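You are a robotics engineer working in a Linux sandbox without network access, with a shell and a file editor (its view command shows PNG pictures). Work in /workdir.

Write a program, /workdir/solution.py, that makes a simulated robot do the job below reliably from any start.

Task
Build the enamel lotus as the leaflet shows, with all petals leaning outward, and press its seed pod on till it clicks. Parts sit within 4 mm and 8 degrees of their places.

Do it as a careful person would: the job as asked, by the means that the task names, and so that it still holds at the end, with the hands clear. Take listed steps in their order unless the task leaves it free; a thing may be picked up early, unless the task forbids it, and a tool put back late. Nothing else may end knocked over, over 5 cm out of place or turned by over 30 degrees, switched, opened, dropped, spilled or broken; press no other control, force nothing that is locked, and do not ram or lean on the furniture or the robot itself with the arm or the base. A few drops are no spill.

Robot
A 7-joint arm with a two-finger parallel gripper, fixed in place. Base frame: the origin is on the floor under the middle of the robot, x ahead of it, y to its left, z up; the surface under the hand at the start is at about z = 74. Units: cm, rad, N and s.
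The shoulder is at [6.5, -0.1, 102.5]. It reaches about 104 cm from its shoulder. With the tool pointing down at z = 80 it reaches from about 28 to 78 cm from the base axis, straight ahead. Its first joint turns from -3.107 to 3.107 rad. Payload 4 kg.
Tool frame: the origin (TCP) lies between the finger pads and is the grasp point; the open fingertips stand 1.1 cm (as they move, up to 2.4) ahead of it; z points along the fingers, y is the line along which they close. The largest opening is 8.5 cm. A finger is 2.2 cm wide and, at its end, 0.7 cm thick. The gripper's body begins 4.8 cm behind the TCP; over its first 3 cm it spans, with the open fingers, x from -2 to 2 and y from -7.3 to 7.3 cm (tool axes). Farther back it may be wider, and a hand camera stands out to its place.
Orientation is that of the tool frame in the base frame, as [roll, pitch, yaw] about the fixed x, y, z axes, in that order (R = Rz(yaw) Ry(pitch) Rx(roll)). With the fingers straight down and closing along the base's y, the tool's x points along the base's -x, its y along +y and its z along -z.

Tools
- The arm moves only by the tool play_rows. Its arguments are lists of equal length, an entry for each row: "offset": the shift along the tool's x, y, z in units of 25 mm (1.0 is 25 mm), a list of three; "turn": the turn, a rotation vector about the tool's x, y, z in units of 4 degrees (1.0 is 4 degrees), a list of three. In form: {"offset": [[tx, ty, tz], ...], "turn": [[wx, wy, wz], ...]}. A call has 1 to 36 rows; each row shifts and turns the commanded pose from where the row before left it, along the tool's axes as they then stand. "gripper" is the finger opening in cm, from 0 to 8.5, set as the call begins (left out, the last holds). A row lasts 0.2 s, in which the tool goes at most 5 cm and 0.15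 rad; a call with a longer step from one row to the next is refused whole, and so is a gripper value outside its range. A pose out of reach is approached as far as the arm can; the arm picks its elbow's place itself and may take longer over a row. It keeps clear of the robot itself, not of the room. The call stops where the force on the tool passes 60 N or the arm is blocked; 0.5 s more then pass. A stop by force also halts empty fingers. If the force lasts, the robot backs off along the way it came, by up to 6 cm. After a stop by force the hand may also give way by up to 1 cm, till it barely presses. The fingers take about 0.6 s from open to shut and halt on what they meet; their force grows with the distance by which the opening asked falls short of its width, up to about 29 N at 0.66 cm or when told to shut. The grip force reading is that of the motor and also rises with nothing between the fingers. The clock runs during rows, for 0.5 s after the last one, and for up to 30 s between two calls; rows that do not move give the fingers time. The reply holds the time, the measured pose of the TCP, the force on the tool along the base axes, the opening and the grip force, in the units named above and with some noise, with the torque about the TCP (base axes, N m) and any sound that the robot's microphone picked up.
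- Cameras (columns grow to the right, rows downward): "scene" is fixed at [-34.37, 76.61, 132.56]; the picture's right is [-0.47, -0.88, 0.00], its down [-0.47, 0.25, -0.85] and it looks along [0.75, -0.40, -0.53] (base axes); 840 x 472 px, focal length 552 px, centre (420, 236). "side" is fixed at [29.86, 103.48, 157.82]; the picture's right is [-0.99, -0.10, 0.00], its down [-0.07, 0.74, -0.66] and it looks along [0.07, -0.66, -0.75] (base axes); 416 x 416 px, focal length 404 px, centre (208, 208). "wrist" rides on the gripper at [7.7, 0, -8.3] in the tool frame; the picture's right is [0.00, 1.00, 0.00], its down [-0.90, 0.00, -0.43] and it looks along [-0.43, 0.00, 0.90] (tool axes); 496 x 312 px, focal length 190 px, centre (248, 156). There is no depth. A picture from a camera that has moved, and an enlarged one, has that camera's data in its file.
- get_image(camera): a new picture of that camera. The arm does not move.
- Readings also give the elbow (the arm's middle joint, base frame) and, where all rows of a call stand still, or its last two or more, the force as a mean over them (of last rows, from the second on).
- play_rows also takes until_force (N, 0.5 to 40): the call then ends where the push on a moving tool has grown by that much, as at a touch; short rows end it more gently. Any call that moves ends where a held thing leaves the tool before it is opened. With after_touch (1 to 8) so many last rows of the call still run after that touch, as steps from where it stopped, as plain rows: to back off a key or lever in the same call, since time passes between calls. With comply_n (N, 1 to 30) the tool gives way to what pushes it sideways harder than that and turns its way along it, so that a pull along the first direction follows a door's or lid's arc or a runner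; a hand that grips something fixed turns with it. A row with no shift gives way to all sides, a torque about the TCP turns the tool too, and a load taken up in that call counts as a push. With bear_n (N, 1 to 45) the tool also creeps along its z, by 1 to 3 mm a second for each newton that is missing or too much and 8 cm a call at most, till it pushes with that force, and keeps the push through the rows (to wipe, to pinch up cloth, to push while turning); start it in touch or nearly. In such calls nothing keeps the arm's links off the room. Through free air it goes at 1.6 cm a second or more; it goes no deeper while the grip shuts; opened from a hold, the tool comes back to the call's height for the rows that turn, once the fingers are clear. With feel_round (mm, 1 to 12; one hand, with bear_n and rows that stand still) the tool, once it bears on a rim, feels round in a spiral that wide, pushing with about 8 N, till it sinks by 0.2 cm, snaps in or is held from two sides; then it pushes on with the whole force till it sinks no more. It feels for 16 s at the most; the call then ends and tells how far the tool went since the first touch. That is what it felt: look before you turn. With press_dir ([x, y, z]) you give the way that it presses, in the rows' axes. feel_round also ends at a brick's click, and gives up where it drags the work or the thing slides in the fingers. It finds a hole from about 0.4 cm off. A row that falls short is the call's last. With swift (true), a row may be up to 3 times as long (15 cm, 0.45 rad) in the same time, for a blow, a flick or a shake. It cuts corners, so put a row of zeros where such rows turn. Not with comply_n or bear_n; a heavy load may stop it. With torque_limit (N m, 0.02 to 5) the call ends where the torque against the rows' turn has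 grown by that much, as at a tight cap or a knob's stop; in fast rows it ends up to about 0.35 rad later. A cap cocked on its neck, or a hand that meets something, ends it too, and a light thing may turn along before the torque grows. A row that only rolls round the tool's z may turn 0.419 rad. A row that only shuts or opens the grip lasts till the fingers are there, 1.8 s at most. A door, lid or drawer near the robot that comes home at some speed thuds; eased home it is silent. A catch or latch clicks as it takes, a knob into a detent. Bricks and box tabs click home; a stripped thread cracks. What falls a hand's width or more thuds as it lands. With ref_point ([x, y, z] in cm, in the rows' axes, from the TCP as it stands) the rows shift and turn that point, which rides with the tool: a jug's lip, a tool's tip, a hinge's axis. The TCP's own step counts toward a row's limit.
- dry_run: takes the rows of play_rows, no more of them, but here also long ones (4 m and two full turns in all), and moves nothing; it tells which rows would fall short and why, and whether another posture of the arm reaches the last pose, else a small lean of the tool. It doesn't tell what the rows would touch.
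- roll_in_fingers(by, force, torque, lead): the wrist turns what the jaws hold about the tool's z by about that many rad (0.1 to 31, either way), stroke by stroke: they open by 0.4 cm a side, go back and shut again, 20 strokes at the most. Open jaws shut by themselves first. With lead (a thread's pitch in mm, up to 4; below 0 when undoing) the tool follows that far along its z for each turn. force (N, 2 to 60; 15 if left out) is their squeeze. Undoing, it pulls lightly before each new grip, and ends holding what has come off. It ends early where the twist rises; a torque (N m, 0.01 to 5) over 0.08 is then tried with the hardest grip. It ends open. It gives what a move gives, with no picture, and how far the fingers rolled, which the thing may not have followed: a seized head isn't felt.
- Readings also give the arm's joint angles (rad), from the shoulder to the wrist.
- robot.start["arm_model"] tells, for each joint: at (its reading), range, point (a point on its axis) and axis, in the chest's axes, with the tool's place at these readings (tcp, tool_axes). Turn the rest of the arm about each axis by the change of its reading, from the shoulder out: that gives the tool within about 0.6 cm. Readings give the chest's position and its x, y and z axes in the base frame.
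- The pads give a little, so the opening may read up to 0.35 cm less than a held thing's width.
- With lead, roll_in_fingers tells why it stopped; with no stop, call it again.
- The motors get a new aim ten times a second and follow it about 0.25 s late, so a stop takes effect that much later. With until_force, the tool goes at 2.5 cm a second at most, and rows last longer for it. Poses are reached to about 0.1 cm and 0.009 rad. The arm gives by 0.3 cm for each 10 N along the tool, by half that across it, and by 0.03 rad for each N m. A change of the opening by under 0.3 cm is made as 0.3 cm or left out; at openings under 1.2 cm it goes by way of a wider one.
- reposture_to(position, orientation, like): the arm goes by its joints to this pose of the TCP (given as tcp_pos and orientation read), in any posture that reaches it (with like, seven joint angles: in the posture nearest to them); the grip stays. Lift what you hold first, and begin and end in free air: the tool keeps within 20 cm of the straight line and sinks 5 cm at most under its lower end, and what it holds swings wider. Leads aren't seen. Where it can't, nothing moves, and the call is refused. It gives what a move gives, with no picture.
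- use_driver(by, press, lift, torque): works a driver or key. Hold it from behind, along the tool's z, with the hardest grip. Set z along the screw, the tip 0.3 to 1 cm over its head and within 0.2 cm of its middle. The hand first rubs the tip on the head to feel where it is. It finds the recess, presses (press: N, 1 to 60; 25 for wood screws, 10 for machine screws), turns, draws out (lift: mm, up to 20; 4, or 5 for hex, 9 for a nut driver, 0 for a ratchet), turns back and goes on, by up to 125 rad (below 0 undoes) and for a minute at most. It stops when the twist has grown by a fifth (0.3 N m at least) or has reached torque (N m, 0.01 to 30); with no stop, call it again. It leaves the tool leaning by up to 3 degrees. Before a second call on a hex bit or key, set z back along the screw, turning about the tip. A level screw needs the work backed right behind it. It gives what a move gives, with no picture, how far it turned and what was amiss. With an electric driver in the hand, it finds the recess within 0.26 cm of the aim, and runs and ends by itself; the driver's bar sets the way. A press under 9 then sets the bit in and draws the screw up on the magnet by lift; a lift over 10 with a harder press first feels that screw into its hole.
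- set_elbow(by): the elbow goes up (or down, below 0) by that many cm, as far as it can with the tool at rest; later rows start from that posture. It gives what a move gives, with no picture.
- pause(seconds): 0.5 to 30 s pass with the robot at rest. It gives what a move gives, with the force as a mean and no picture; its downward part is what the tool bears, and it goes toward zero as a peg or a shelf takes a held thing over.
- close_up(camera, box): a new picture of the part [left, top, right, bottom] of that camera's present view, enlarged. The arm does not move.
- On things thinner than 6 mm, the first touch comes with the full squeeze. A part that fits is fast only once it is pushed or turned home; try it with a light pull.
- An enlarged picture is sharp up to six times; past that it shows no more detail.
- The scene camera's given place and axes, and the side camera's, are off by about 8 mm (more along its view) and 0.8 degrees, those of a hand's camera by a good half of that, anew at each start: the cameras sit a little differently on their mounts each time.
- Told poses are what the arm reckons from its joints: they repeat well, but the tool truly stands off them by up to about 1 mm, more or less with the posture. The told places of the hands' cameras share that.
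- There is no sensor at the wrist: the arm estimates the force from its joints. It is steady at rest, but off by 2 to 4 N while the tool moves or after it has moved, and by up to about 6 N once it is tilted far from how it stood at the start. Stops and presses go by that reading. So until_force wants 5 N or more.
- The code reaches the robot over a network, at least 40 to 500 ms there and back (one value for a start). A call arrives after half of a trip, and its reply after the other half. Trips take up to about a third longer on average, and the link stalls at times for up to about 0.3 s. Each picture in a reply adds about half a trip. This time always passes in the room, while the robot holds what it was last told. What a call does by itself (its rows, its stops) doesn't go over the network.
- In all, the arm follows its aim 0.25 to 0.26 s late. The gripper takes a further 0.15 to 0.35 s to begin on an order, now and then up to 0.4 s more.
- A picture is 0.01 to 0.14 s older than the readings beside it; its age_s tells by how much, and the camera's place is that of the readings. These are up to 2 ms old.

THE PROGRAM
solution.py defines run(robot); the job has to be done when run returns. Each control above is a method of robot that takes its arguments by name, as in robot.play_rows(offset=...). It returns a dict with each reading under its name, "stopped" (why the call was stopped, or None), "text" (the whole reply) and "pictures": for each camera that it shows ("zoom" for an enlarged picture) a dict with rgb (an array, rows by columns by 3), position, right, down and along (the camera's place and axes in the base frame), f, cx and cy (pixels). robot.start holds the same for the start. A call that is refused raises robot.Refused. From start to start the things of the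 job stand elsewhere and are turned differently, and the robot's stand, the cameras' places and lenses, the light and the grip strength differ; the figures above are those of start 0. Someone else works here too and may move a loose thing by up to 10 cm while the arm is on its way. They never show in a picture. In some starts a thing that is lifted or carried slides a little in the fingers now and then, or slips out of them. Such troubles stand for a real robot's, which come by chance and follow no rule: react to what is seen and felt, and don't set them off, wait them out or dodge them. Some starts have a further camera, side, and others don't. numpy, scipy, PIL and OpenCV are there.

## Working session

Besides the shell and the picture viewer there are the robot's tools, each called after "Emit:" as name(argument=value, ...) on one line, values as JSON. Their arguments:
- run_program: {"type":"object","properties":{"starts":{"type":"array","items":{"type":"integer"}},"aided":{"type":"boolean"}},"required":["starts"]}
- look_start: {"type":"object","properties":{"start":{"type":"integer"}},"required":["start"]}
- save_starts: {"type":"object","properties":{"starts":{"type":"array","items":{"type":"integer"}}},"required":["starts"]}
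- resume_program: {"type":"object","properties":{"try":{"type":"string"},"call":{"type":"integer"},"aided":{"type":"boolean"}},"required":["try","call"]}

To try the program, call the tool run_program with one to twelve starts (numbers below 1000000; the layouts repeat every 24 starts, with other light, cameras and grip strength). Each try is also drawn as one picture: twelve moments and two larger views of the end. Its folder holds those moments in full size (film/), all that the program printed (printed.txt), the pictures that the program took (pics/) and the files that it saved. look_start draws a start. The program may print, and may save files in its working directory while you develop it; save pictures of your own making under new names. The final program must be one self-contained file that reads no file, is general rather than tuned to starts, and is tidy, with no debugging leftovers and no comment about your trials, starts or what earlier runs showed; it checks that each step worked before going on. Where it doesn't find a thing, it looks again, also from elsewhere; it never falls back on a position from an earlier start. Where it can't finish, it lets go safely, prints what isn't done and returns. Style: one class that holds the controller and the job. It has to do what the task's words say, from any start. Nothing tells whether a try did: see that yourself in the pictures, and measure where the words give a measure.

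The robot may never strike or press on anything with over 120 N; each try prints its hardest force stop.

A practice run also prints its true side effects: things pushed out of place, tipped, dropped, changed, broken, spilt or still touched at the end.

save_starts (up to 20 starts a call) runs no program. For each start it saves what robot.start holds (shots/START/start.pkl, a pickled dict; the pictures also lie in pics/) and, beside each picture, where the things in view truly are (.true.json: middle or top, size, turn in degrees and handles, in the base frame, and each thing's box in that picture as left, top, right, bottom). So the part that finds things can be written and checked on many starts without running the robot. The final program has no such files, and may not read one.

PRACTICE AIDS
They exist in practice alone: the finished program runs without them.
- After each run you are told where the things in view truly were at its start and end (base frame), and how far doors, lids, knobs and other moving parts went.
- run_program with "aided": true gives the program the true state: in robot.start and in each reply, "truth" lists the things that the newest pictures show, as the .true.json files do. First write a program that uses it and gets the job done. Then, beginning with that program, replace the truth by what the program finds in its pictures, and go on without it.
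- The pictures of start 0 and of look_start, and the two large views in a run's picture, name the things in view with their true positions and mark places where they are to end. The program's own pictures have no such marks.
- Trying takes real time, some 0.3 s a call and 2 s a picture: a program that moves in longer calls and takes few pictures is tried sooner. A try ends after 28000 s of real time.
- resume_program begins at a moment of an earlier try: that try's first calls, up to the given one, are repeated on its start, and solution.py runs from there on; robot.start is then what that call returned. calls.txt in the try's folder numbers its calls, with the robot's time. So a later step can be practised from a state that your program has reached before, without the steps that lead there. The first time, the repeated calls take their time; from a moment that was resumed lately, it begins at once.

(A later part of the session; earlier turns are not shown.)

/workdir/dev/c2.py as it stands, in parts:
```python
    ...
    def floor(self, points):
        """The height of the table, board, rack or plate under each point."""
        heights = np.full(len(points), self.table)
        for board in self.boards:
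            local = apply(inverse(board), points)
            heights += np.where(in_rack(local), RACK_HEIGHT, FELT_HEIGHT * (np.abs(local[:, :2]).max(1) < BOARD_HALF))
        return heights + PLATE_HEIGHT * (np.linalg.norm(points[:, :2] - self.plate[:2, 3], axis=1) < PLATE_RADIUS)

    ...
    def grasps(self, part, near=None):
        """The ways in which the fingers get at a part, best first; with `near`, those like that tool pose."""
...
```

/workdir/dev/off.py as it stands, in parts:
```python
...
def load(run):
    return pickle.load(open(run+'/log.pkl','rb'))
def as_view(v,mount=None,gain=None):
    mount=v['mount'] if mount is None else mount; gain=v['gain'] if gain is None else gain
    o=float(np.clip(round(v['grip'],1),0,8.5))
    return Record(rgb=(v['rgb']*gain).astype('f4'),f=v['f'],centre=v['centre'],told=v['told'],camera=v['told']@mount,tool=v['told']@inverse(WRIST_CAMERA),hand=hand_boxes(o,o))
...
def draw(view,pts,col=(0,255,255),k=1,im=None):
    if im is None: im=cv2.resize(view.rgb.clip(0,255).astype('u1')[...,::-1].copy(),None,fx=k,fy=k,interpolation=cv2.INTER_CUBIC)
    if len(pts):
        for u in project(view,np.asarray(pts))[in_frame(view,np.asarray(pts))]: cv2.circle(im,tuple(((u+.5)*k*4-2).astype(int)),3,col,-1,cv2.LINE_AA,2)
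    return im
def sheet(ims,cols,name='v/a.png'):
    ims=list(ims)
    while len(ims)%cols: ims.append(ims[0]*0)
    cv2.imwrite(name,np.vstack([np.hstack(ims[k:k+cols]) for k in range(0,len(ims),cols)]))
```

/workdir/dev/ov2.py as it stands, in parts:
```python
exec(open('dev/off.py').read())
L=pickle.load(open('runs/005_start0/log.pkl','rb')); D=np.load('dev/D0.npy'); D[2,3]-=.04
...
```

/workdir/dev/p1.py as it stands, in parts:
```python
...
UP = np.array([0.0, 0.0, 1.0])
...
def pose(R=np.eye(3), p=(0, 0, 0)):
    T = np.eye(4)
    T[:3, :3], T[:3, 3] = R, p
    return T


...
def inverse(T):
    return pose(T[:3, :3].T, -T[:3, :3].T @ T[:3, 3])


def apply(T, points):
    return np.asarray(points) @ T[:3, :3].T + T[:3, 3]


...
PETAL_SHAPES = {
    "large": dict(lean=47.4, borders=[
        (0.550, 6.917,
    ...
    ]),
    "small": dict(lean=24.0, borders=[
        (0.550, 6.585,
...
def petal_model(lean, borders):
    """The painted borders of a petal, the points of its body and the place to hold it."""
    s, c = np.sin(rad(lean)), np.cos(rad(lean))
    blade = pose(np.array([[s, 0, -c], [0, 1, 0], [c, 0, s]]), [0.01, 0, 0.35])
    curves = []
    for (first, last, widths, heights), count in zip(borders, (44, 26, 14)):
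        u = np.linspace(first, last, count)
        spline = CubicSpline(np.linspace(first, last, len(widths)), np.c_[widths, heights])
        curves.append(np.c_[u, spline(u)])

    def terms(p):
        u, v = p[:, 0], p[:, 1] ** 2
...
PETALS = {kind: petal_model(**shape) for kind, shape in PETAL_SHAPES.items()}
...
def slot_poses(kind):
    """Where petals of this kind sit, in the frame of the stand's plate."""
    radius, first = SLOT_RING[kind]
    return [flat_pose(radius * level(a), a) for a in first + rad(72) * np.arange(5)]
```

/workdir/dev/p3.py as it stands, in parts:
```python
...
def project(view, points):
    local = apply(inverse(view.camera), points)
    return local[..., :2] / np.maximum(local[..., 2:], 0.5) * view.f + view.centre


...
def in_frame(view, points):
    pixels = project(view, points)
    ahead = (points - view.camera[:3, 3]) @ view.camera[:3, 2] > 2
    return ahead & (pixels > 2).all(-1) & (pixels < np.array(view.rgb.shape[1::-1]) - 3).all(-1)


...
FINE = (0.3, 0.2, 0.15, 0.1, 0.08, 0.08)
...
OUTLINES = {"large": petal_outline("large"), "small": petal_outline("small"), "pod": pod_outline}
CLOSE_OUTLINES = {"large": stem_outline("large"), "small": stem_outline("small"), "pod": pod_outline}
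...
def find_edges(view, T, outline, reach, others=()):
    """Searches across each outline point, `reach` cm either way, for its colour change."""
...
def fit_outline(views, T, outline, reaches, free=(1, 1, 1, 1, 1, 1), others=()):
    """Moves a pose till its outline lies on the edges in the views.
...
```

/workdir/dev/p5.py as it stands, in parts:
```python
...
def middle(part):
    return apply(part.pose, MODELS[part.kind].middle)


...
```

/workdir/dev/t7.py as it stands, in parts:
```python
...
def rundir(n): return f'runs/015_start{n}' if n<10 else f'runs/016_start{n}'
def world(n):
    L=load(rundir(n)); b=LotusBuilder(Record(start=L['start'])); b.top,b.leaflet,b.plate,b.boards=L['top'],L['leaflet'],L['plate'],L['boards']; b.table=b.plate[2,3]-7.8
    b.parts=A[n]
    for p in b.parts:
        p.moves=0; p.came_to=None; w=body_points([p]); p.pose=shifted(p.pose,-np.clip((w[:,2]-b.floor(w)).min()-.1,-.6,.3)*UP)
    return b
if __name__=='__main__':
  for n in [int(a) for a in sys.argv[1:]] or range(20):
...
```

View /workdir/v/a.png

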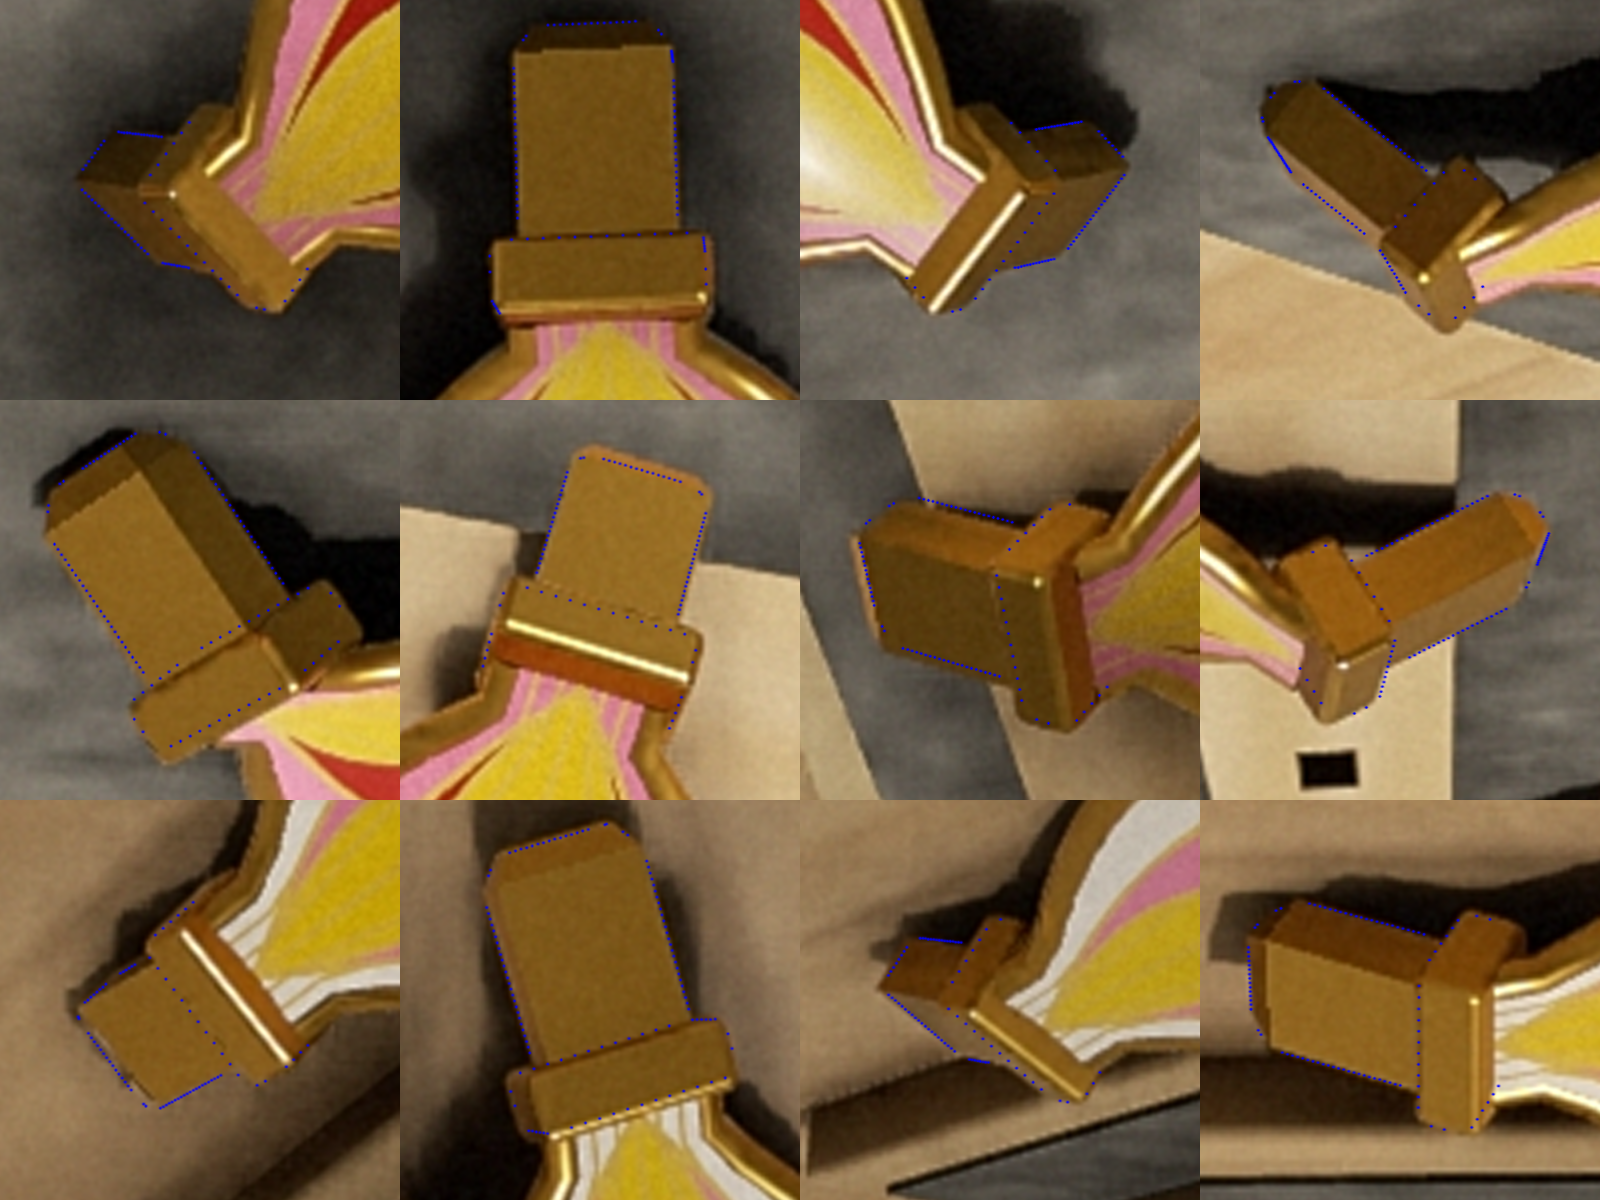

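```bash
cd /workdir; sed -i 's/lean=47.4/lean=46.4/; s/lean=24.0/lean=22.7/; s/\[0.01, 0, 0.35\]/[0.025, 0, 0.35]/; s/TAB_RINGS = .*/TAB_RINGS = ((0.13, 0.38, -1.42), (0.25, 0.5, -1.19), (0.25, 0.5, 0.0))/' dev/p1.py
cat > dev/t9.py <<'E'
exec(open('dev/off.py').read())
L=load(sys.argv[1]); a,b=map(int,sys.argv[2].split('-')); ims=[]
notes=open(sys.argv[1]+'/notes.txt').read().split('\n')
for i in range(a,b+1):
    v=L['views'][i]
    if not v['fits'] or v['tag']=='fetch': continue
    view=as_view(v); kind,T=v['fits'][-1]
    st=[s for s in L['states'] if s['v']<=i+1][-1]; P=st['plate']
    T,s=fit_outline([view],T,OUTLINES[kind],FINE)
    S,s2=fit_outline([view],T,CLOSE_OUTLINES[kind],(.35,.3,.25,.2,.15,.12,.1,.1,.08,.08))
    def only(eye):
        c=CLOSE_OUTLINES[kind](eye); k=~c[3].any(1); return [a[k] for a in c]
    e=find_edges(view,S,only,.08); ss=(e.found&(np.abs(e.miss/e.scale)<.04)).mean() if e else 0
    touched=any(f' v{i-1} ' in l and "until_force': 6" in l for l in notes)
    def d(T):
        G=inverse(view.tool)@T; sl=min([P@s for k in PETALS for s in slot_poses(k)],key=lambda s:np.linalg.norm(s[:3,3]-T[:3,3]))
        return f"{apply(G,-1.4*UP)} p{np.degrees(np.arctan2(G[0,2],-G[2,2])):.1f} r{np.degrees(np.arcsin(G[1,2])):.1f} "+(f"{apply(inverse(sl)@T,-1.4*UP)}" if touched else '')
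    print(i,'%.2f'%s,d(T),'| %.2f %.2f'%(s2,ss),d(S))
    K=3; c=project(view,apply(T,[[0,0,-.3]]))[0]; im=draw(view,[],k=K); im=(255*(im/255.)**.6).astype('u1'); draw(view,apply(S,only(apply(inverse(S),view.camera[:3,3]))[0]),(255,0,0),K,im)
    im=cv2.getRectSubPix(im,(280,280),tuple(map(float,c*K))); cv2.putText(im,str(i),(4,14),0,.5,(0,255,255)); ims.append(im)
sheet(ims[:35],7)
E
python dev/t9.py runs/017_start15 21-44
```

```text
21 0.68 [4.07 0.09 4.19] p-21.2 r-2.7  | 0.67 0.83 [ 4.16 -0.03  3.97] p-23.4 r1.6 
22 0.62 [ 4.29 -0.03  3.83] p-24.2 r1.9  | 0.47 0.87 [ 4.13 -0.    3.98] p-23.6 r0.2 
23 0.80 [ 4.01 -0.03  4.21] p-22.1 r1.3  | 0.69 0.65 [ 4.32 -0.02  3.72] p-25.2 r0.7 
24 0.77 [ 4.07 -0.    4.13] p-23.3 r0.3 [-0.23  0.08 -0.14] | 0.71 0.80 [4.25 0.03 3.8 ] p-25.3 r-1.3 [-0.52  0.1   0.11]
25 0.80 [ 4.11 -0.01  4.07] p-23.8 r0.6  | 0.70 0.84 [4.22 0.   3.86] p-24.7 r-0.4 
26 0.80 [ 4.24 -0.02  3.89] p-26.3 r0.8 [-0.11  0.05 -0.1 ] | 0.64 0.74 [ 4.66 -0.06  3.2 ] p-30.5 r2.2 [-0.77 -0.01  0.36]
27 0.80 [ 4.23 -0.01  3.89] p-26.3 r0.5  | 0.75 0.79 [ 4.3  -0.04  3.8 ] p-26.8 r1.8 
28 0.79 [ 4.23 -0.02  3.89] p-26.2 r0.7 [ 0.12 -0.03 -0.63] | 0.61 0.59 [ 3.86 -0.09  4.45] p-19.8 r1.0 [ 0.69 -0.08 -0.98]
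31 0.69 [3.75 0.05 4.89] p-15.8 r-2.3  | 0.68 0.80 [ 4.01 -0.    4.49] p-20.4 r-0.1 
32 0.73 [ 3.83 -0.17  4.77] p-18.3 r6.0  | 0.62 0.68 [ 4.25 -0.05  4.11] p-24.2 r2.2 
33 0.79 [ 3.73 -0.1   4.87] p-17.1 r3.7  | 0.75 0.49 [ 4.07 -0.03  4.31] p-22.6 r1.3 
34 0.81 [ 3.83 -0.09  4.76] p-18.9 r3.4 [-0.16 -0.05 -0.22] | 0.76 0.84 [ 4.11 -0.01  4.3 ] p-23.0 r0.9 [-0.56 -0.02  0.15]
35 0.77 [ 3.83 -0.08  4.77] p-18.7 r3.1  | 0.76 0.63 [ 4.15 -0.02  4.21] p-23.9 r1.0 
36 0.82 [ 3.87 -0.07  4.72] p-19.6 r2.7 [-0.15  0.02 -0.23] | 0.79 0.92 [ 4.15 -0.01  4.25] p-23.7 r1.0 [-0.56  0.03  0.14]
37 0.79 [ 3.85 -0.07  4.75] p-19.4 r2.7  | 0.74 0.64 [ 4.15 -0.02  4.22] p-24.1 r0.8 
38 0.77 [ 3.9  -0.06  4.68] p-20.2 r2.5 [ 0.03  0.02 -0.24] | 0.77 0.85 [ 4.19 -0.02  4.18] p-24.4 r1.3 [-0.41  0.02  0.15]
39 0.80 [ 3.9  -0.07  4.67] p-20.2 r2.8  | 0.74 0.63 [ 4.17 -0.03  4.2 ] p-24.3 r1.4 
40 0.81 [ 4.   -0.04  4.54] p-22.2 r1.9 [-0.34  0.06 -0.15] | 0.77 0.93 [ 4.26 -0.02  4.08] p-26.0 r1.4 [-0.74  0.04  0.19]
41 0.82 [ 3.99 -0.05  4.57] p-22.0 r2.3  | 0.78 0.60 [ 4.26 -0.02  4.06] p-26.2 r1.1 
42 0.80 [ 4.09 -0.05  4.42] p-23.9 r2.4 [-0.14  0.06 -0.19] | 0.80 0.88 [ 4.28 -0.02  4.07] p-26.5 r1.3 [-0.44  0.07  0.06]
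43 0.80 [ 4.07 -0.05  4.44] p-23.8 r2.3  | 0.79 0.82 [ 4.32 -0.02  3.98] p-27.3 r1.3 
44 0.82 [ 4.11 -0.05  4.39] p-24.5 r2.1 [-0.08 -0.05 -0.2 ] | 0.79 0.80 [ 4.32 -0.05  4.04] p-27.7 r3.0 [-0.41 -0.08  0.04]
```

View /workdir/v/a.png

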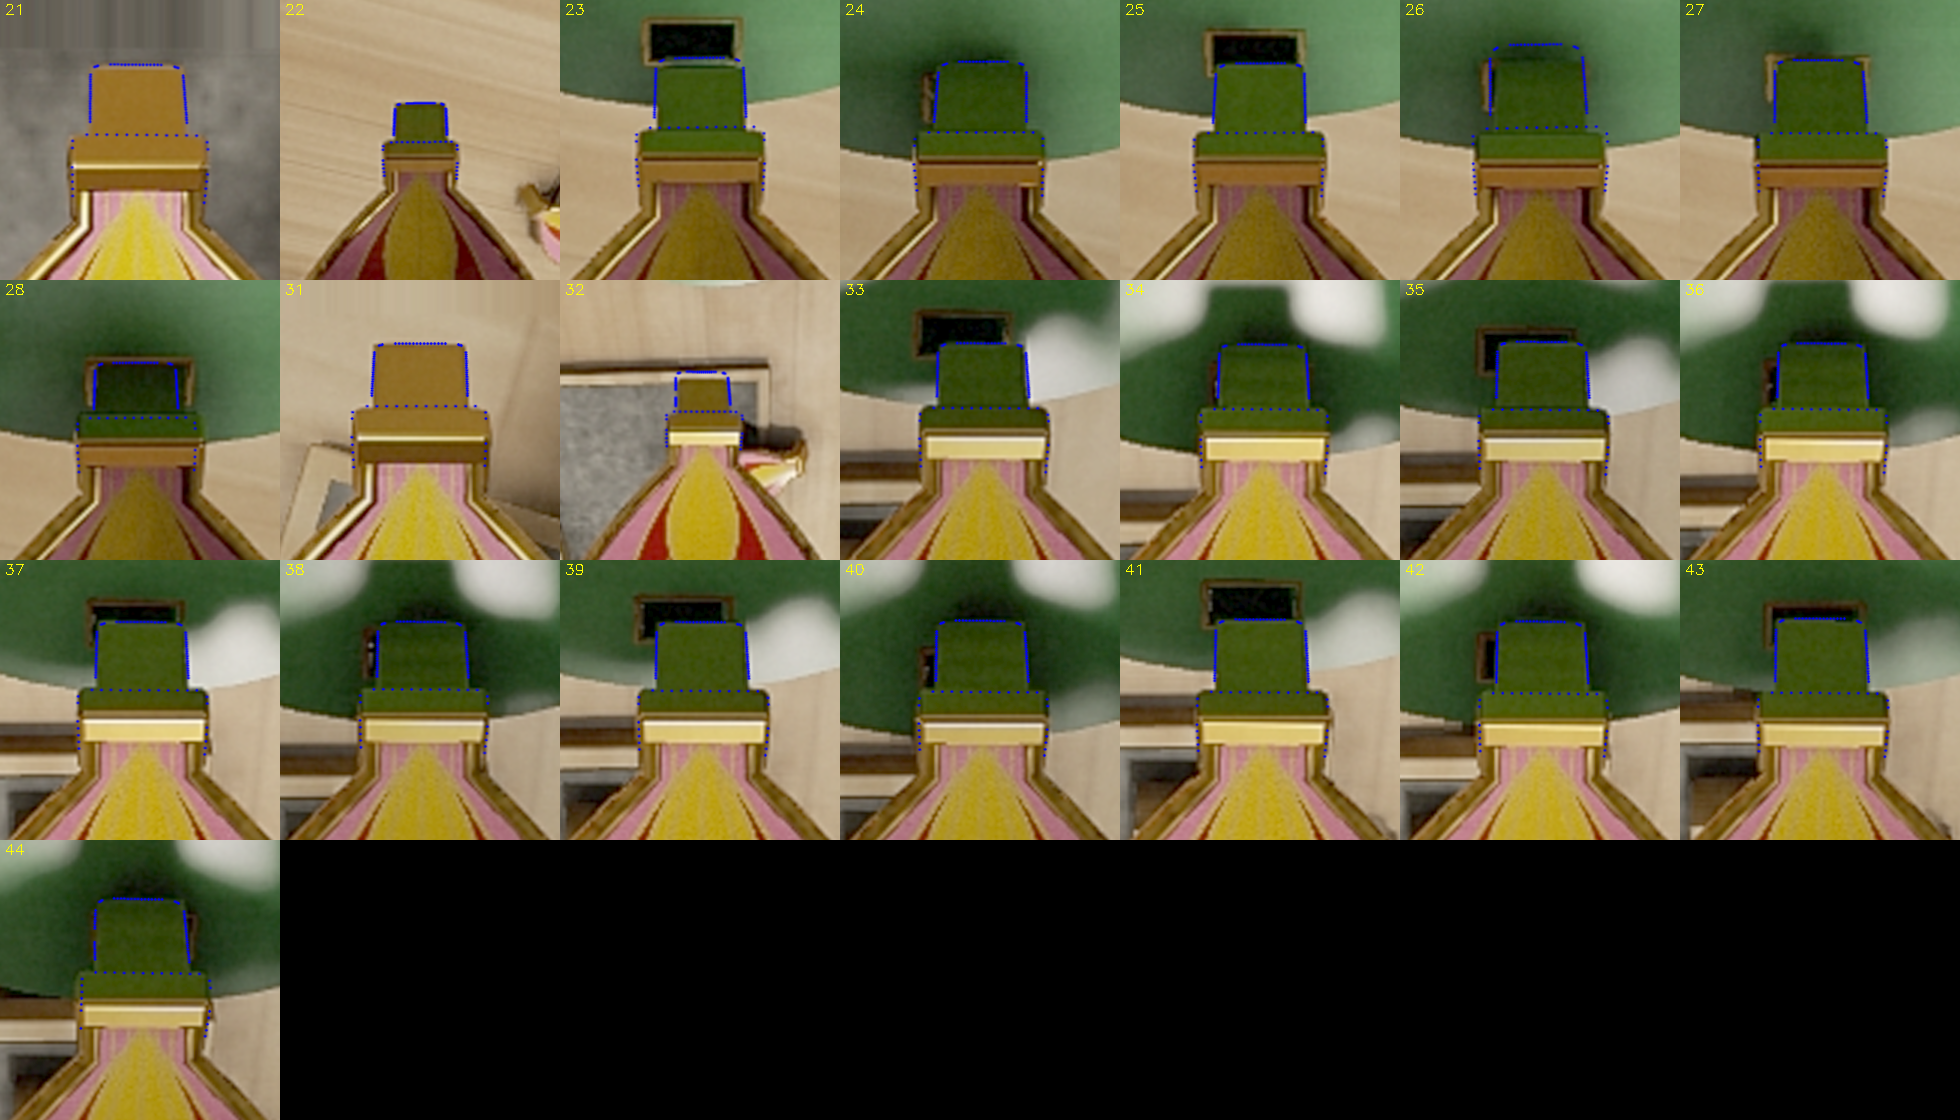

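```bash
cd /workdir; grep -n "until_force" runs/017_start15/calls.txt | cut -c1-140 | sed -n '1,14p'; sed -n 1,3p runs/017_start15/calls.txt; awk '$0 ~ /6[67][0-9]\.[0-9]/' runs/017_start15/calls.txt | cut -c1-150 | head -20; awk '$0 ~ /24[3-9]\.[0-9]/' runs/017_start15/calls.txt | cut -c1-150 | head
```

```text
1 7.8 s reposture_to
2 8.9 s pause
3 9.0 s get_image
429 661.8 s reposture_to
430 666.3 s reposture_to
431 667.5 s pause
432 667.6 s close_up
433 669.8 s play_rows
434 671.0 s pause
435 671.1 s close_up
436 672.1 s play_rows
437 673.9 s play_rows
438 675.1 s pause
439 675.2 s close_up
440 676.5 s play_rows
441 677.2 s play_rows
442 678.4 s pause
443 678.5 s close_up
444 679.4 s play_rows
1135 1661.4 s play_rows
1136 1663.4 s play_rows
1137 1665.0 s play_rows
1138 1666.3 s play_rows
124 243.8 s play_rows
125 244.9 s pause
126 245.0 s close_up
127 245.9 s play_rows
128 247.5 s play_rows
129 248.7 s pause
130 248.7 s close_up
838 1243.0 s play_rows
```

```bash
cd /workdir; cat > dev/f1.py <<'E'
import numpy as np, cv2
from scipy.spatial.transform import Rotation
def run(robot):
    r=robot.start; print(list(r.keys()))
    R=Rotation.from_euler('xyz',r['orientation']).as_matrix(); down=R.T@[0,0,-1]
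    ims=[]
    def pic():
        robot.pause(seconds=.6); ims.append(robot.close_up(camera='wrist',box=[165,70,331,174])['pictures']['zoom']['rgb'])
    pic()
    r=robot.play_rows(offset=[[0,0,0]]*3,turn=[[0,0,0]]*3,bear_n=5,feel_round=6,press_dir=down.tolist()); print(r['text'])
    pic()
    r=robot.play_rows(offset=[(down*.1).tolist()]*2,turn=[[0,0,0]]*2,until_force=6); print(r['text'][:400])
    pic()
    cv2.imwrite('f1.png',np.hstack(ims)[...,::-1])
E
cp dev/f1.py solution.py
```

```text
(no output)
```

Emit:
resume_program(try="017_start15", call=127)

```text
start 15: the program ran to its end; ended at 258 s after 8 calls; force stops 0; side effects: lt outer4 is still touched; picture: runs/018_start15/film.png
truly, at the start (base frame, cm): lotus stand middle [29.8, 38.3, 78.5], turned 151.0 degrees; large petal middle [5.3, 58.9, 74.7], turned -76.0 degrees; large petal middle [16.9, 59.7, 76.1], turned -135.0 degrees; large petal middle [16.4, 51.2, 76.2], turned 56.0 degrees; large petal middle [34.8, 63.5, 75.0], turned 117.0 degrees; large petal middle [19.1, 79.4, 75.0], turned -112.0 degrees; small petal middle [60.9, 6.5, 75.8], turned 48.0 degrees; small petal middle [79.1, 19.1, 75.3], turned 141.0 degrees; small petal middle [61.7, 34.2, 75.3], turned -143.0 degrees; small petal middle [68.4, 30.9, 75.4], turned 56.0 degrees; small petal middle [50.0, 15.1, 74.8], turned -5.0 degrees; seed pod middle [66.5, 24.5, 76.4], turned 114.0 degrees; small petal board middle [63.0, 20.5, 75.2], turned -46.0 degrees
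truly, at the end (base frame, cm): lotus stand middle [29.8, 38.3, 78.5], turned 151.0 degrees; large petal middle [5.3, 58.8, 74.7], turned -76.0 degrees; large petal middle [36.5, 50.9, 74.9], turned -111.0 degrees; large petal middle [16.4, 51.2, 76.2], turned 56.0 degrees; large petal middle [34.8, 63.5, 75.0], turned 117.0 degrees; large petal middle [25.1, 43.3, 84.1], turned 135.0 degrees; small petal middle [60.9, 6.5, 75.8], turned 48.0 degrees; small petal middle [79.1, 19.1, 75.3], turned 141.0 degrees; small petal middle [61.7, 34.2, 75.3], turned -143.0 degrees; small petal middle [68.4, 30.9, 75.4], turned 56.0 degrees; small petal middle [50.0, 15.1, 74.8], turned -5.0 degrees; seed pod middle [66.5, 24.5, 76.4], turned 114.0 degrees; large petal board middle [19.7, 62.9, 75.2], turned -46.0 degrees
['stopped', 'text', 'time_s', 'tcp_pos', 'orientation', 'contact_force', 'moment', 'grip_width', 'grip_force', 'joint angles', 'elbow', "joints allow a turn about the tool's z of", 'chest position', 'chest axes', 'pictures', 'arm_model']
time_s: 254.8
tcp_pos: [25.04, 43.5, 86.72]
orientation: [3.07, 0.265, -0.792]
contact_force: [-0.5, -0.6, -0.5]
mean force: [-1.62, -0.03, 2.9]
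moment: [-0.03, -0.13, -0.18]
grip_width: 5.16
grip_force: 33.1
joint angles: [0.983, 0.597, 0.007, 1.695, -0.358, 0.901, -1.529]
elbow: [19.59, 19.4, 137.28]
joints allow a turn about the tool's z of: [2.094, -5.76]
the tool went since the first touch: [-0.25, 0.19, -0.7]
chest position: [0.0, -0.02, 102.49]
chest axes: [[1.0, 0.0, 0.0], [0.0, 1.0, 0.0], [0.0, 0.0, 1.0]]
stopped in row 3: it sank and bears again, or is held from two sides; the commanded pose is now the measured one
time_s: 257.1
tcp_pos: [24.96, 43.59, 86.49]
orientation: [3.072, 0.265, -0.792]
contact_force: [-1.7, -0.9, 3.9]
moment: [0.03, -0.26, -0.26]
grip_width: 5.16
grip_force: 33.2
joint angles: [0.984, 0.602, 0.007, 1.696, -0.358, 0.894, -1.529]
elbow: [19.59, 19.6, 137.19]
joints allow a turn about the tool's z of: [2.094, -5.76]
chest position: [-0.01, -0.02, 102.49]
chest axes: [[1.0, 0.0, 0.0001]
```

View /workdir/runs/018_start15/f1.png

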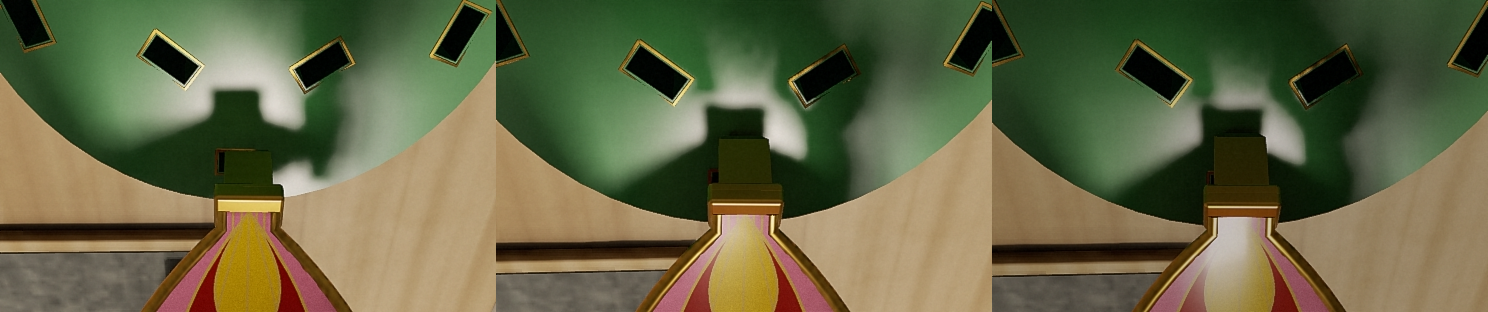

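View /workdir/runs/018_start15/film.png

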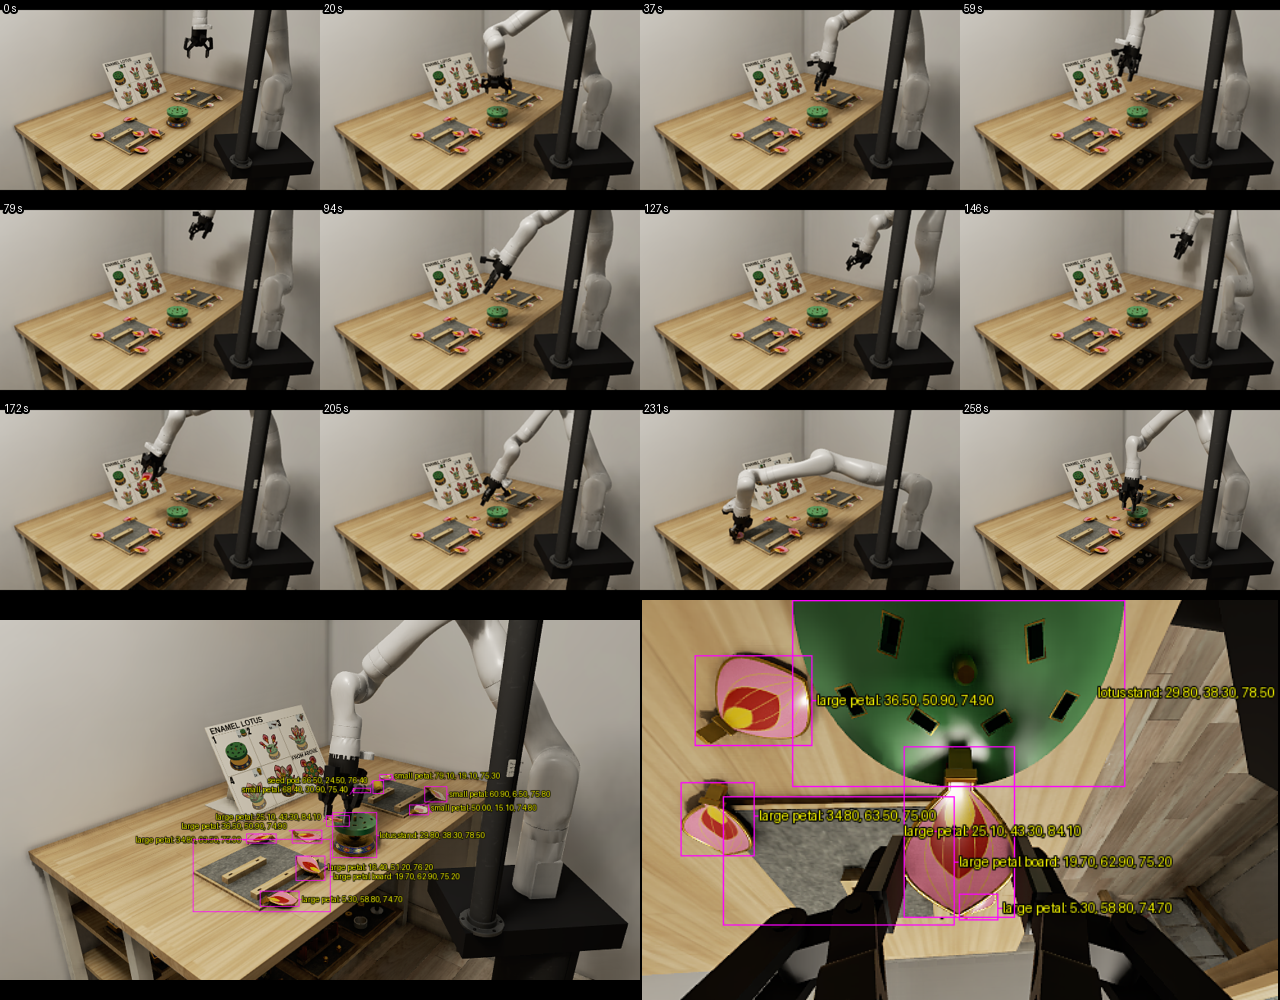

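```bash
cd /workdir
export OMP_NUM_THREADS=1; (python dev/t7.py 0 1 2 3 4 5 7 8 9 > /tmp/a.txt &  python dev/t7.py 10 11 12 13 14 15 16 17 18 19 > /tmp/b.txt; wait); cat /tmp/a.txt /tmp/b.txt | sed 's/array//g'
```

```text
0 lS13/0.7 lTc2/0.2 lS0/0.6 lTc16/-0.0 lS0/0.7 lTc29/-0.1 lS0/0.7 lTc22/-0.2 lS20/0.7 sS1/0.7 sS17/0.7 sR51/0.2 sS0/0.5 sTc42/0.1 sR0/0.6 sS0/0.5 sTc19/-0.1 sR0/0.6 sS0/0.5 pE22/0.7 pS0/0.5 47s
1 lS2/0.6 lS15/0.5 lS15/0.5 lS2/0.4 lR2/0.2 lS0/0.8 sS32/0.4 sR14/0.4 sS0/0.8 sR40/0.3 sS0/0.5 NONE[([78., 18., 75.]), ([57., 14., 75.])] pE27/0.7 pS0/0.8 37s
2 lS23/0.7 lS2/0.7 lS15/0.6 lS15/0.4 lTc38/0.1 lS20/0.7 sS19/0.2 sT6/0.7 sS29/0.5 sT9/0.5 sR0/0.6 sS0/0.5 sR43/0.0 sS0/0.5 sTc15/0.2 sR0/0.6 sS0/0.5 pT25/0.7 pE27/0.7 pS0/0.5 46s
3 lS17/0.7 lS8/0.7 lS4/0.5 lS6/0.4 lTc22/0.2 lS0/0.7 sS21/0.2 sR13/0.6 sS0/0.8 sT3/0.7 sR0/0.6 sS0/0.5 sTc24/0.1 sR0/0.6 sS0/0.5 NONE[([79., 16., 74.])] pE31/0.7 pS0/0.8 41s
4 lS12/0.7 lS0/0.7 lS2/0.7 lS2/0.7 lR8/0.7 lS0/0.8 sR3/0.4 sS0/0.8 sR8/0.1 sS0/0.8 sT7/0.5 sR0/0.6 sS0/0.5 sTc5/0.2 sR0/0.6 sS0/0.5 sTc10/-0.2 sR0/0.6 sS0/0.5 pE12/0.7 pS0/0.5 48s
5 lS10/0.7 lS4/0.6 lS21/0.5 lS3/0.3 lR13/0.2 lS0/0.8 sS16/0.2 sS28/0.1 sR26/0.3 sS0/0.5 sR12/-0.0 sS0/0.5 sTc2/0.2 sR0/0.6 sS0/0.5 pE9/0.7 pS0/0.5 36s
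7 lS10/0.6 lS5/0.5 lR12/0.2 lS0/0.8 lTc3/0.2 lS0/0.7 lTc17/0.1 lS20/0.7 sS21/0.4 sS29/0.2 sR3/0.4 sS0/0.5 sTc32/-0.1 sR0/0.6 sS0/0.5 NONE[([60.,  1., 76.])] pT22/0.6 pE27/0.7 pS0/0.8 35s
8 lS11/0.7 lS9/0.7 lS5/0.5 lS13/0.2 lT39/0.6 lS10/0.7 sR4/0.5 sS0/0.8 sR19/0.3 sS0/0.8 sTc6/0.2 sR0/0.6 sS0/0.5 sTc5/0.1 sR0/0.6 sS0/0.5 NONE[([ 72., -16.,  75.])] pE24/0.7 pS0/0.8 49s
9 lS1/0.7 lS8/0.7 lS2/0.5 lR14/0.7 lS0/0.8 lTc14/0.2 lS20/0.7 sS30/0.4 sS43/0.1 sR25/0.1 sS0/0.5 sT27/0.2 sR0/0.6 sS0/0.5 sTc1/0.1 sR0/0.6 sS0/0.5 pE22/0.7 pS0/0.5 39s
10 lS16/0.7 lS38/0.6 lS18/0.6 lS13/0.5 lTc30/-0.3 lS20/0.7 sS47/0.4 sS25/0.4 sR18/0.4 sS0/0.5 sR2/0.4 sS0/0.5 sTc25/0.2 sR0/0.6 sS0/0.5 pT17/0.7 pE27/0.7 pS0/0.5 45s
11 lS3/0.7 lS12/0.6 lS5/0.6 lS30/0.5 lTc45/0.2 lS0/0.7 sR3/0.1 sS0/0.8 sR3/0.1 sS0/0.8 sT11/0.0 sR0/0.6 sS0/0.5 sTc17/-0.2 sR0/0.6 sS0/0.5 NONE[([73.,  8., 75.])] pE20/0.7 pS0/0.8 35s
12 lS1/0.6 lS12/0.5 lS9/0.5 lTc15/0.0 lS0/0.7 lTc13/0.0 lS30/0.6 sS1/0.7 sS27/0.6 sT11/0.6 sR0/0.6 sS0/0.5 sTc14/0.0 sR0/0.6 sS0/0.5 NONE[([71., 20., 75.])] pT18/0.6 pE27/0.7 pS0/0.8 38s
13 lS2/0.7 lS3/0.5 lS23/0.1 lTc8/-0.0 lS0/0.7 lTc31/-0.2 lS30/0.5 sS17/0.0 sR2/0.4 sS0/0.8 sR1/0.1 sS0/0.5 sR34/-0.1 sS0/0.5 sT6/0.3 sR0/0.6 sS0/0.5 pE31/0.7 pS0/0.5 45s
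14 lS1/0.7 lS2/0.6 lS10/0.3 lS3/0.2 lTc24/-0.3 lS20/0.7 sT19/0.4 sR10/0.6 sS0/0.8 sR24/0.1 sS0/0.8 sTc19/-0.3 sR10/0.6 sS0/0.5 sTc29/-0.2 sR10/0.6 sS0/0.5 NONE[([58.,  6., 74.])] pE5/0.7 pS0/0.8 30s
15 lS6/0.7 lS23/0.7 lS10/0.7 lS10/0.6 lS8/0.2 sS15/0.6 sS9/0.4 sR25/0.3 sS0/0.5 sT7/0.4 sR0/0.6 sS0/0.5 sTc18/0.1 sR0/0.6 sS0/0.5 pE15/0.7 pS0/0.5 38s
16 lS35/0.6 lS21/0.6 lS3/0.4 lTc5/0.2 lS0/0.7 lTc22/-0.3 lS20/0.7 sS12/0.5 sT1/0.7 sS40/0.4 sT6/0.7 sR0/0.6 sS0/0.5 sTc2/0.2 sR0/0.6 sS0/0.5 NONE[([71., 31., 74.])] pE29/0.7 pS0/0.8 38s
17 lS40/0.5 lS21/0.4 lTc16/0.2 lS10/0.7 lTc4/-0.2 lS10/0.7 lTc26/-0.3 lS20/0.7 sS15/0.4 sR9/0.4 sS0/0.8 sR2/0.4 sS0/0.5 sTc19/0.2 sR10/0.6 sS0/0.5 NONE[([ 50., -30.,  75.])] pE32/0.7 pS0/0.8 31s
18 lS11/0.6 lS7/0.5 lS13/0.5 lS9/0.4 lTc9/0.2 lS30/0.6 sS1/0.7 sS19/0.6 sR3/0.4 sS0/0.5 sTc7/0.1 sR0/0.6 sS0/0.5 sTc5/-0.2 sR0/0.6 sS0/0.5 pE29/0.7 pS0/0.5 30s
19 lS7/0.7 lS2/0.7 lS35/0.6 lS31/0.5 lTc2/0.2 lS0/0.7 sS10/0.3 sS3/0.1 sT13/0.5 sR0/0.6 sS0/0.5 sT7/0.3 sR0/0.6 sS0/0.5 sTc18/0.1 sR0/0.6 sS0/0.5 pT27/0.7 pE27/0.7 pS0/0.5 42s
```

```bash
cd /workdir; cat > dev/t10.py <<'E'
exec(open('dev/t7.py').read().split("if __name__")[0])
CASES=[(1,78,18),(1,57,14),(3,79,16),(7,60,1),(8,72,-16),(11,73,8),(12,71,20),(14,58,6),(16,71,31),(17,50,-30)]
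if __name__=='__main__':
  ims=[]
  for n,x,y in CASES:
    b=world(n); p=min(b.parts,key=lambda p:np.linalg.norm(middle(p)[:2]-[x,y])); L=load(rundir(n))
    V=[as_view(v) for v in L['views'] if v['tag'].startswith('zone')]; V=sorted([v for v in V if in_frame(v,middle(p)[None])[0]],key=lambda v:np.linalg.norm(v.camera[:3,3]-middle(p)))[:2]
    w=apply(p.pose,PETALS['small'].waist+np.outer([1,-1],[0,2.11,0])); c=apply(p.pose,[[0,0,.2]])
    print(n,p.kind,Rotation.from_matrix(p.pose[:3,:3]).as_euler('xyz',degrees=True).round(),'waist h',w[:,2]-b.floor(w),'collar',c[:,2]-b.floor(c),'grasps',len(b.grasps(p)))
    for v in V:
        im=draw(v,[],k=3); im=cv2.getRectSubPix(im,(380,320),tuple(map(float,project(v,middle(p)[None])[0]*3))); cv2.putText(im,str(n),(4,14),0,.5,(0,255,255)); ims.append(im)
  sheet(ims,5)
E
OMP_NUM_THREADS=1 python dev/t10.py
```

```text
1 small [ -11.   68. -143.] waist h [0.44 0.75] collar [0.46] grasps 22
1 small [ 11.  69. -69.] waist h [0.7  1.29] collar [0.43] grasps 2
3 small [  0.  71. -36.] waist h [0.72 0.7 ] collar [0.73] grasps 0
7 small [  0.  71. 155.] waist h [2.44 1.53] collar [1.56] grasps 0
8 small [ 36.  60. 116.] waist h [1.05 0.72] collar [0.96] grasps 90
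11 small [-47.  59. 177.] waist h [0.28 0.95] collar [0.9] grasps 0
12 small [-14.  73. -58.] waist h [0.43 0.74] collar [0.75] grasps 0
14 small [  8.  69. -55.] waist h [1.  0.8] collar [0.79] grasps 0
16 small [ 43.  66. 172.] waist h [0.43 0.18] collar [0.85] grasps 2
17 small [-45.  62. 141.] waist h [0.25 0.77] collar [0.87] grasps 0
```

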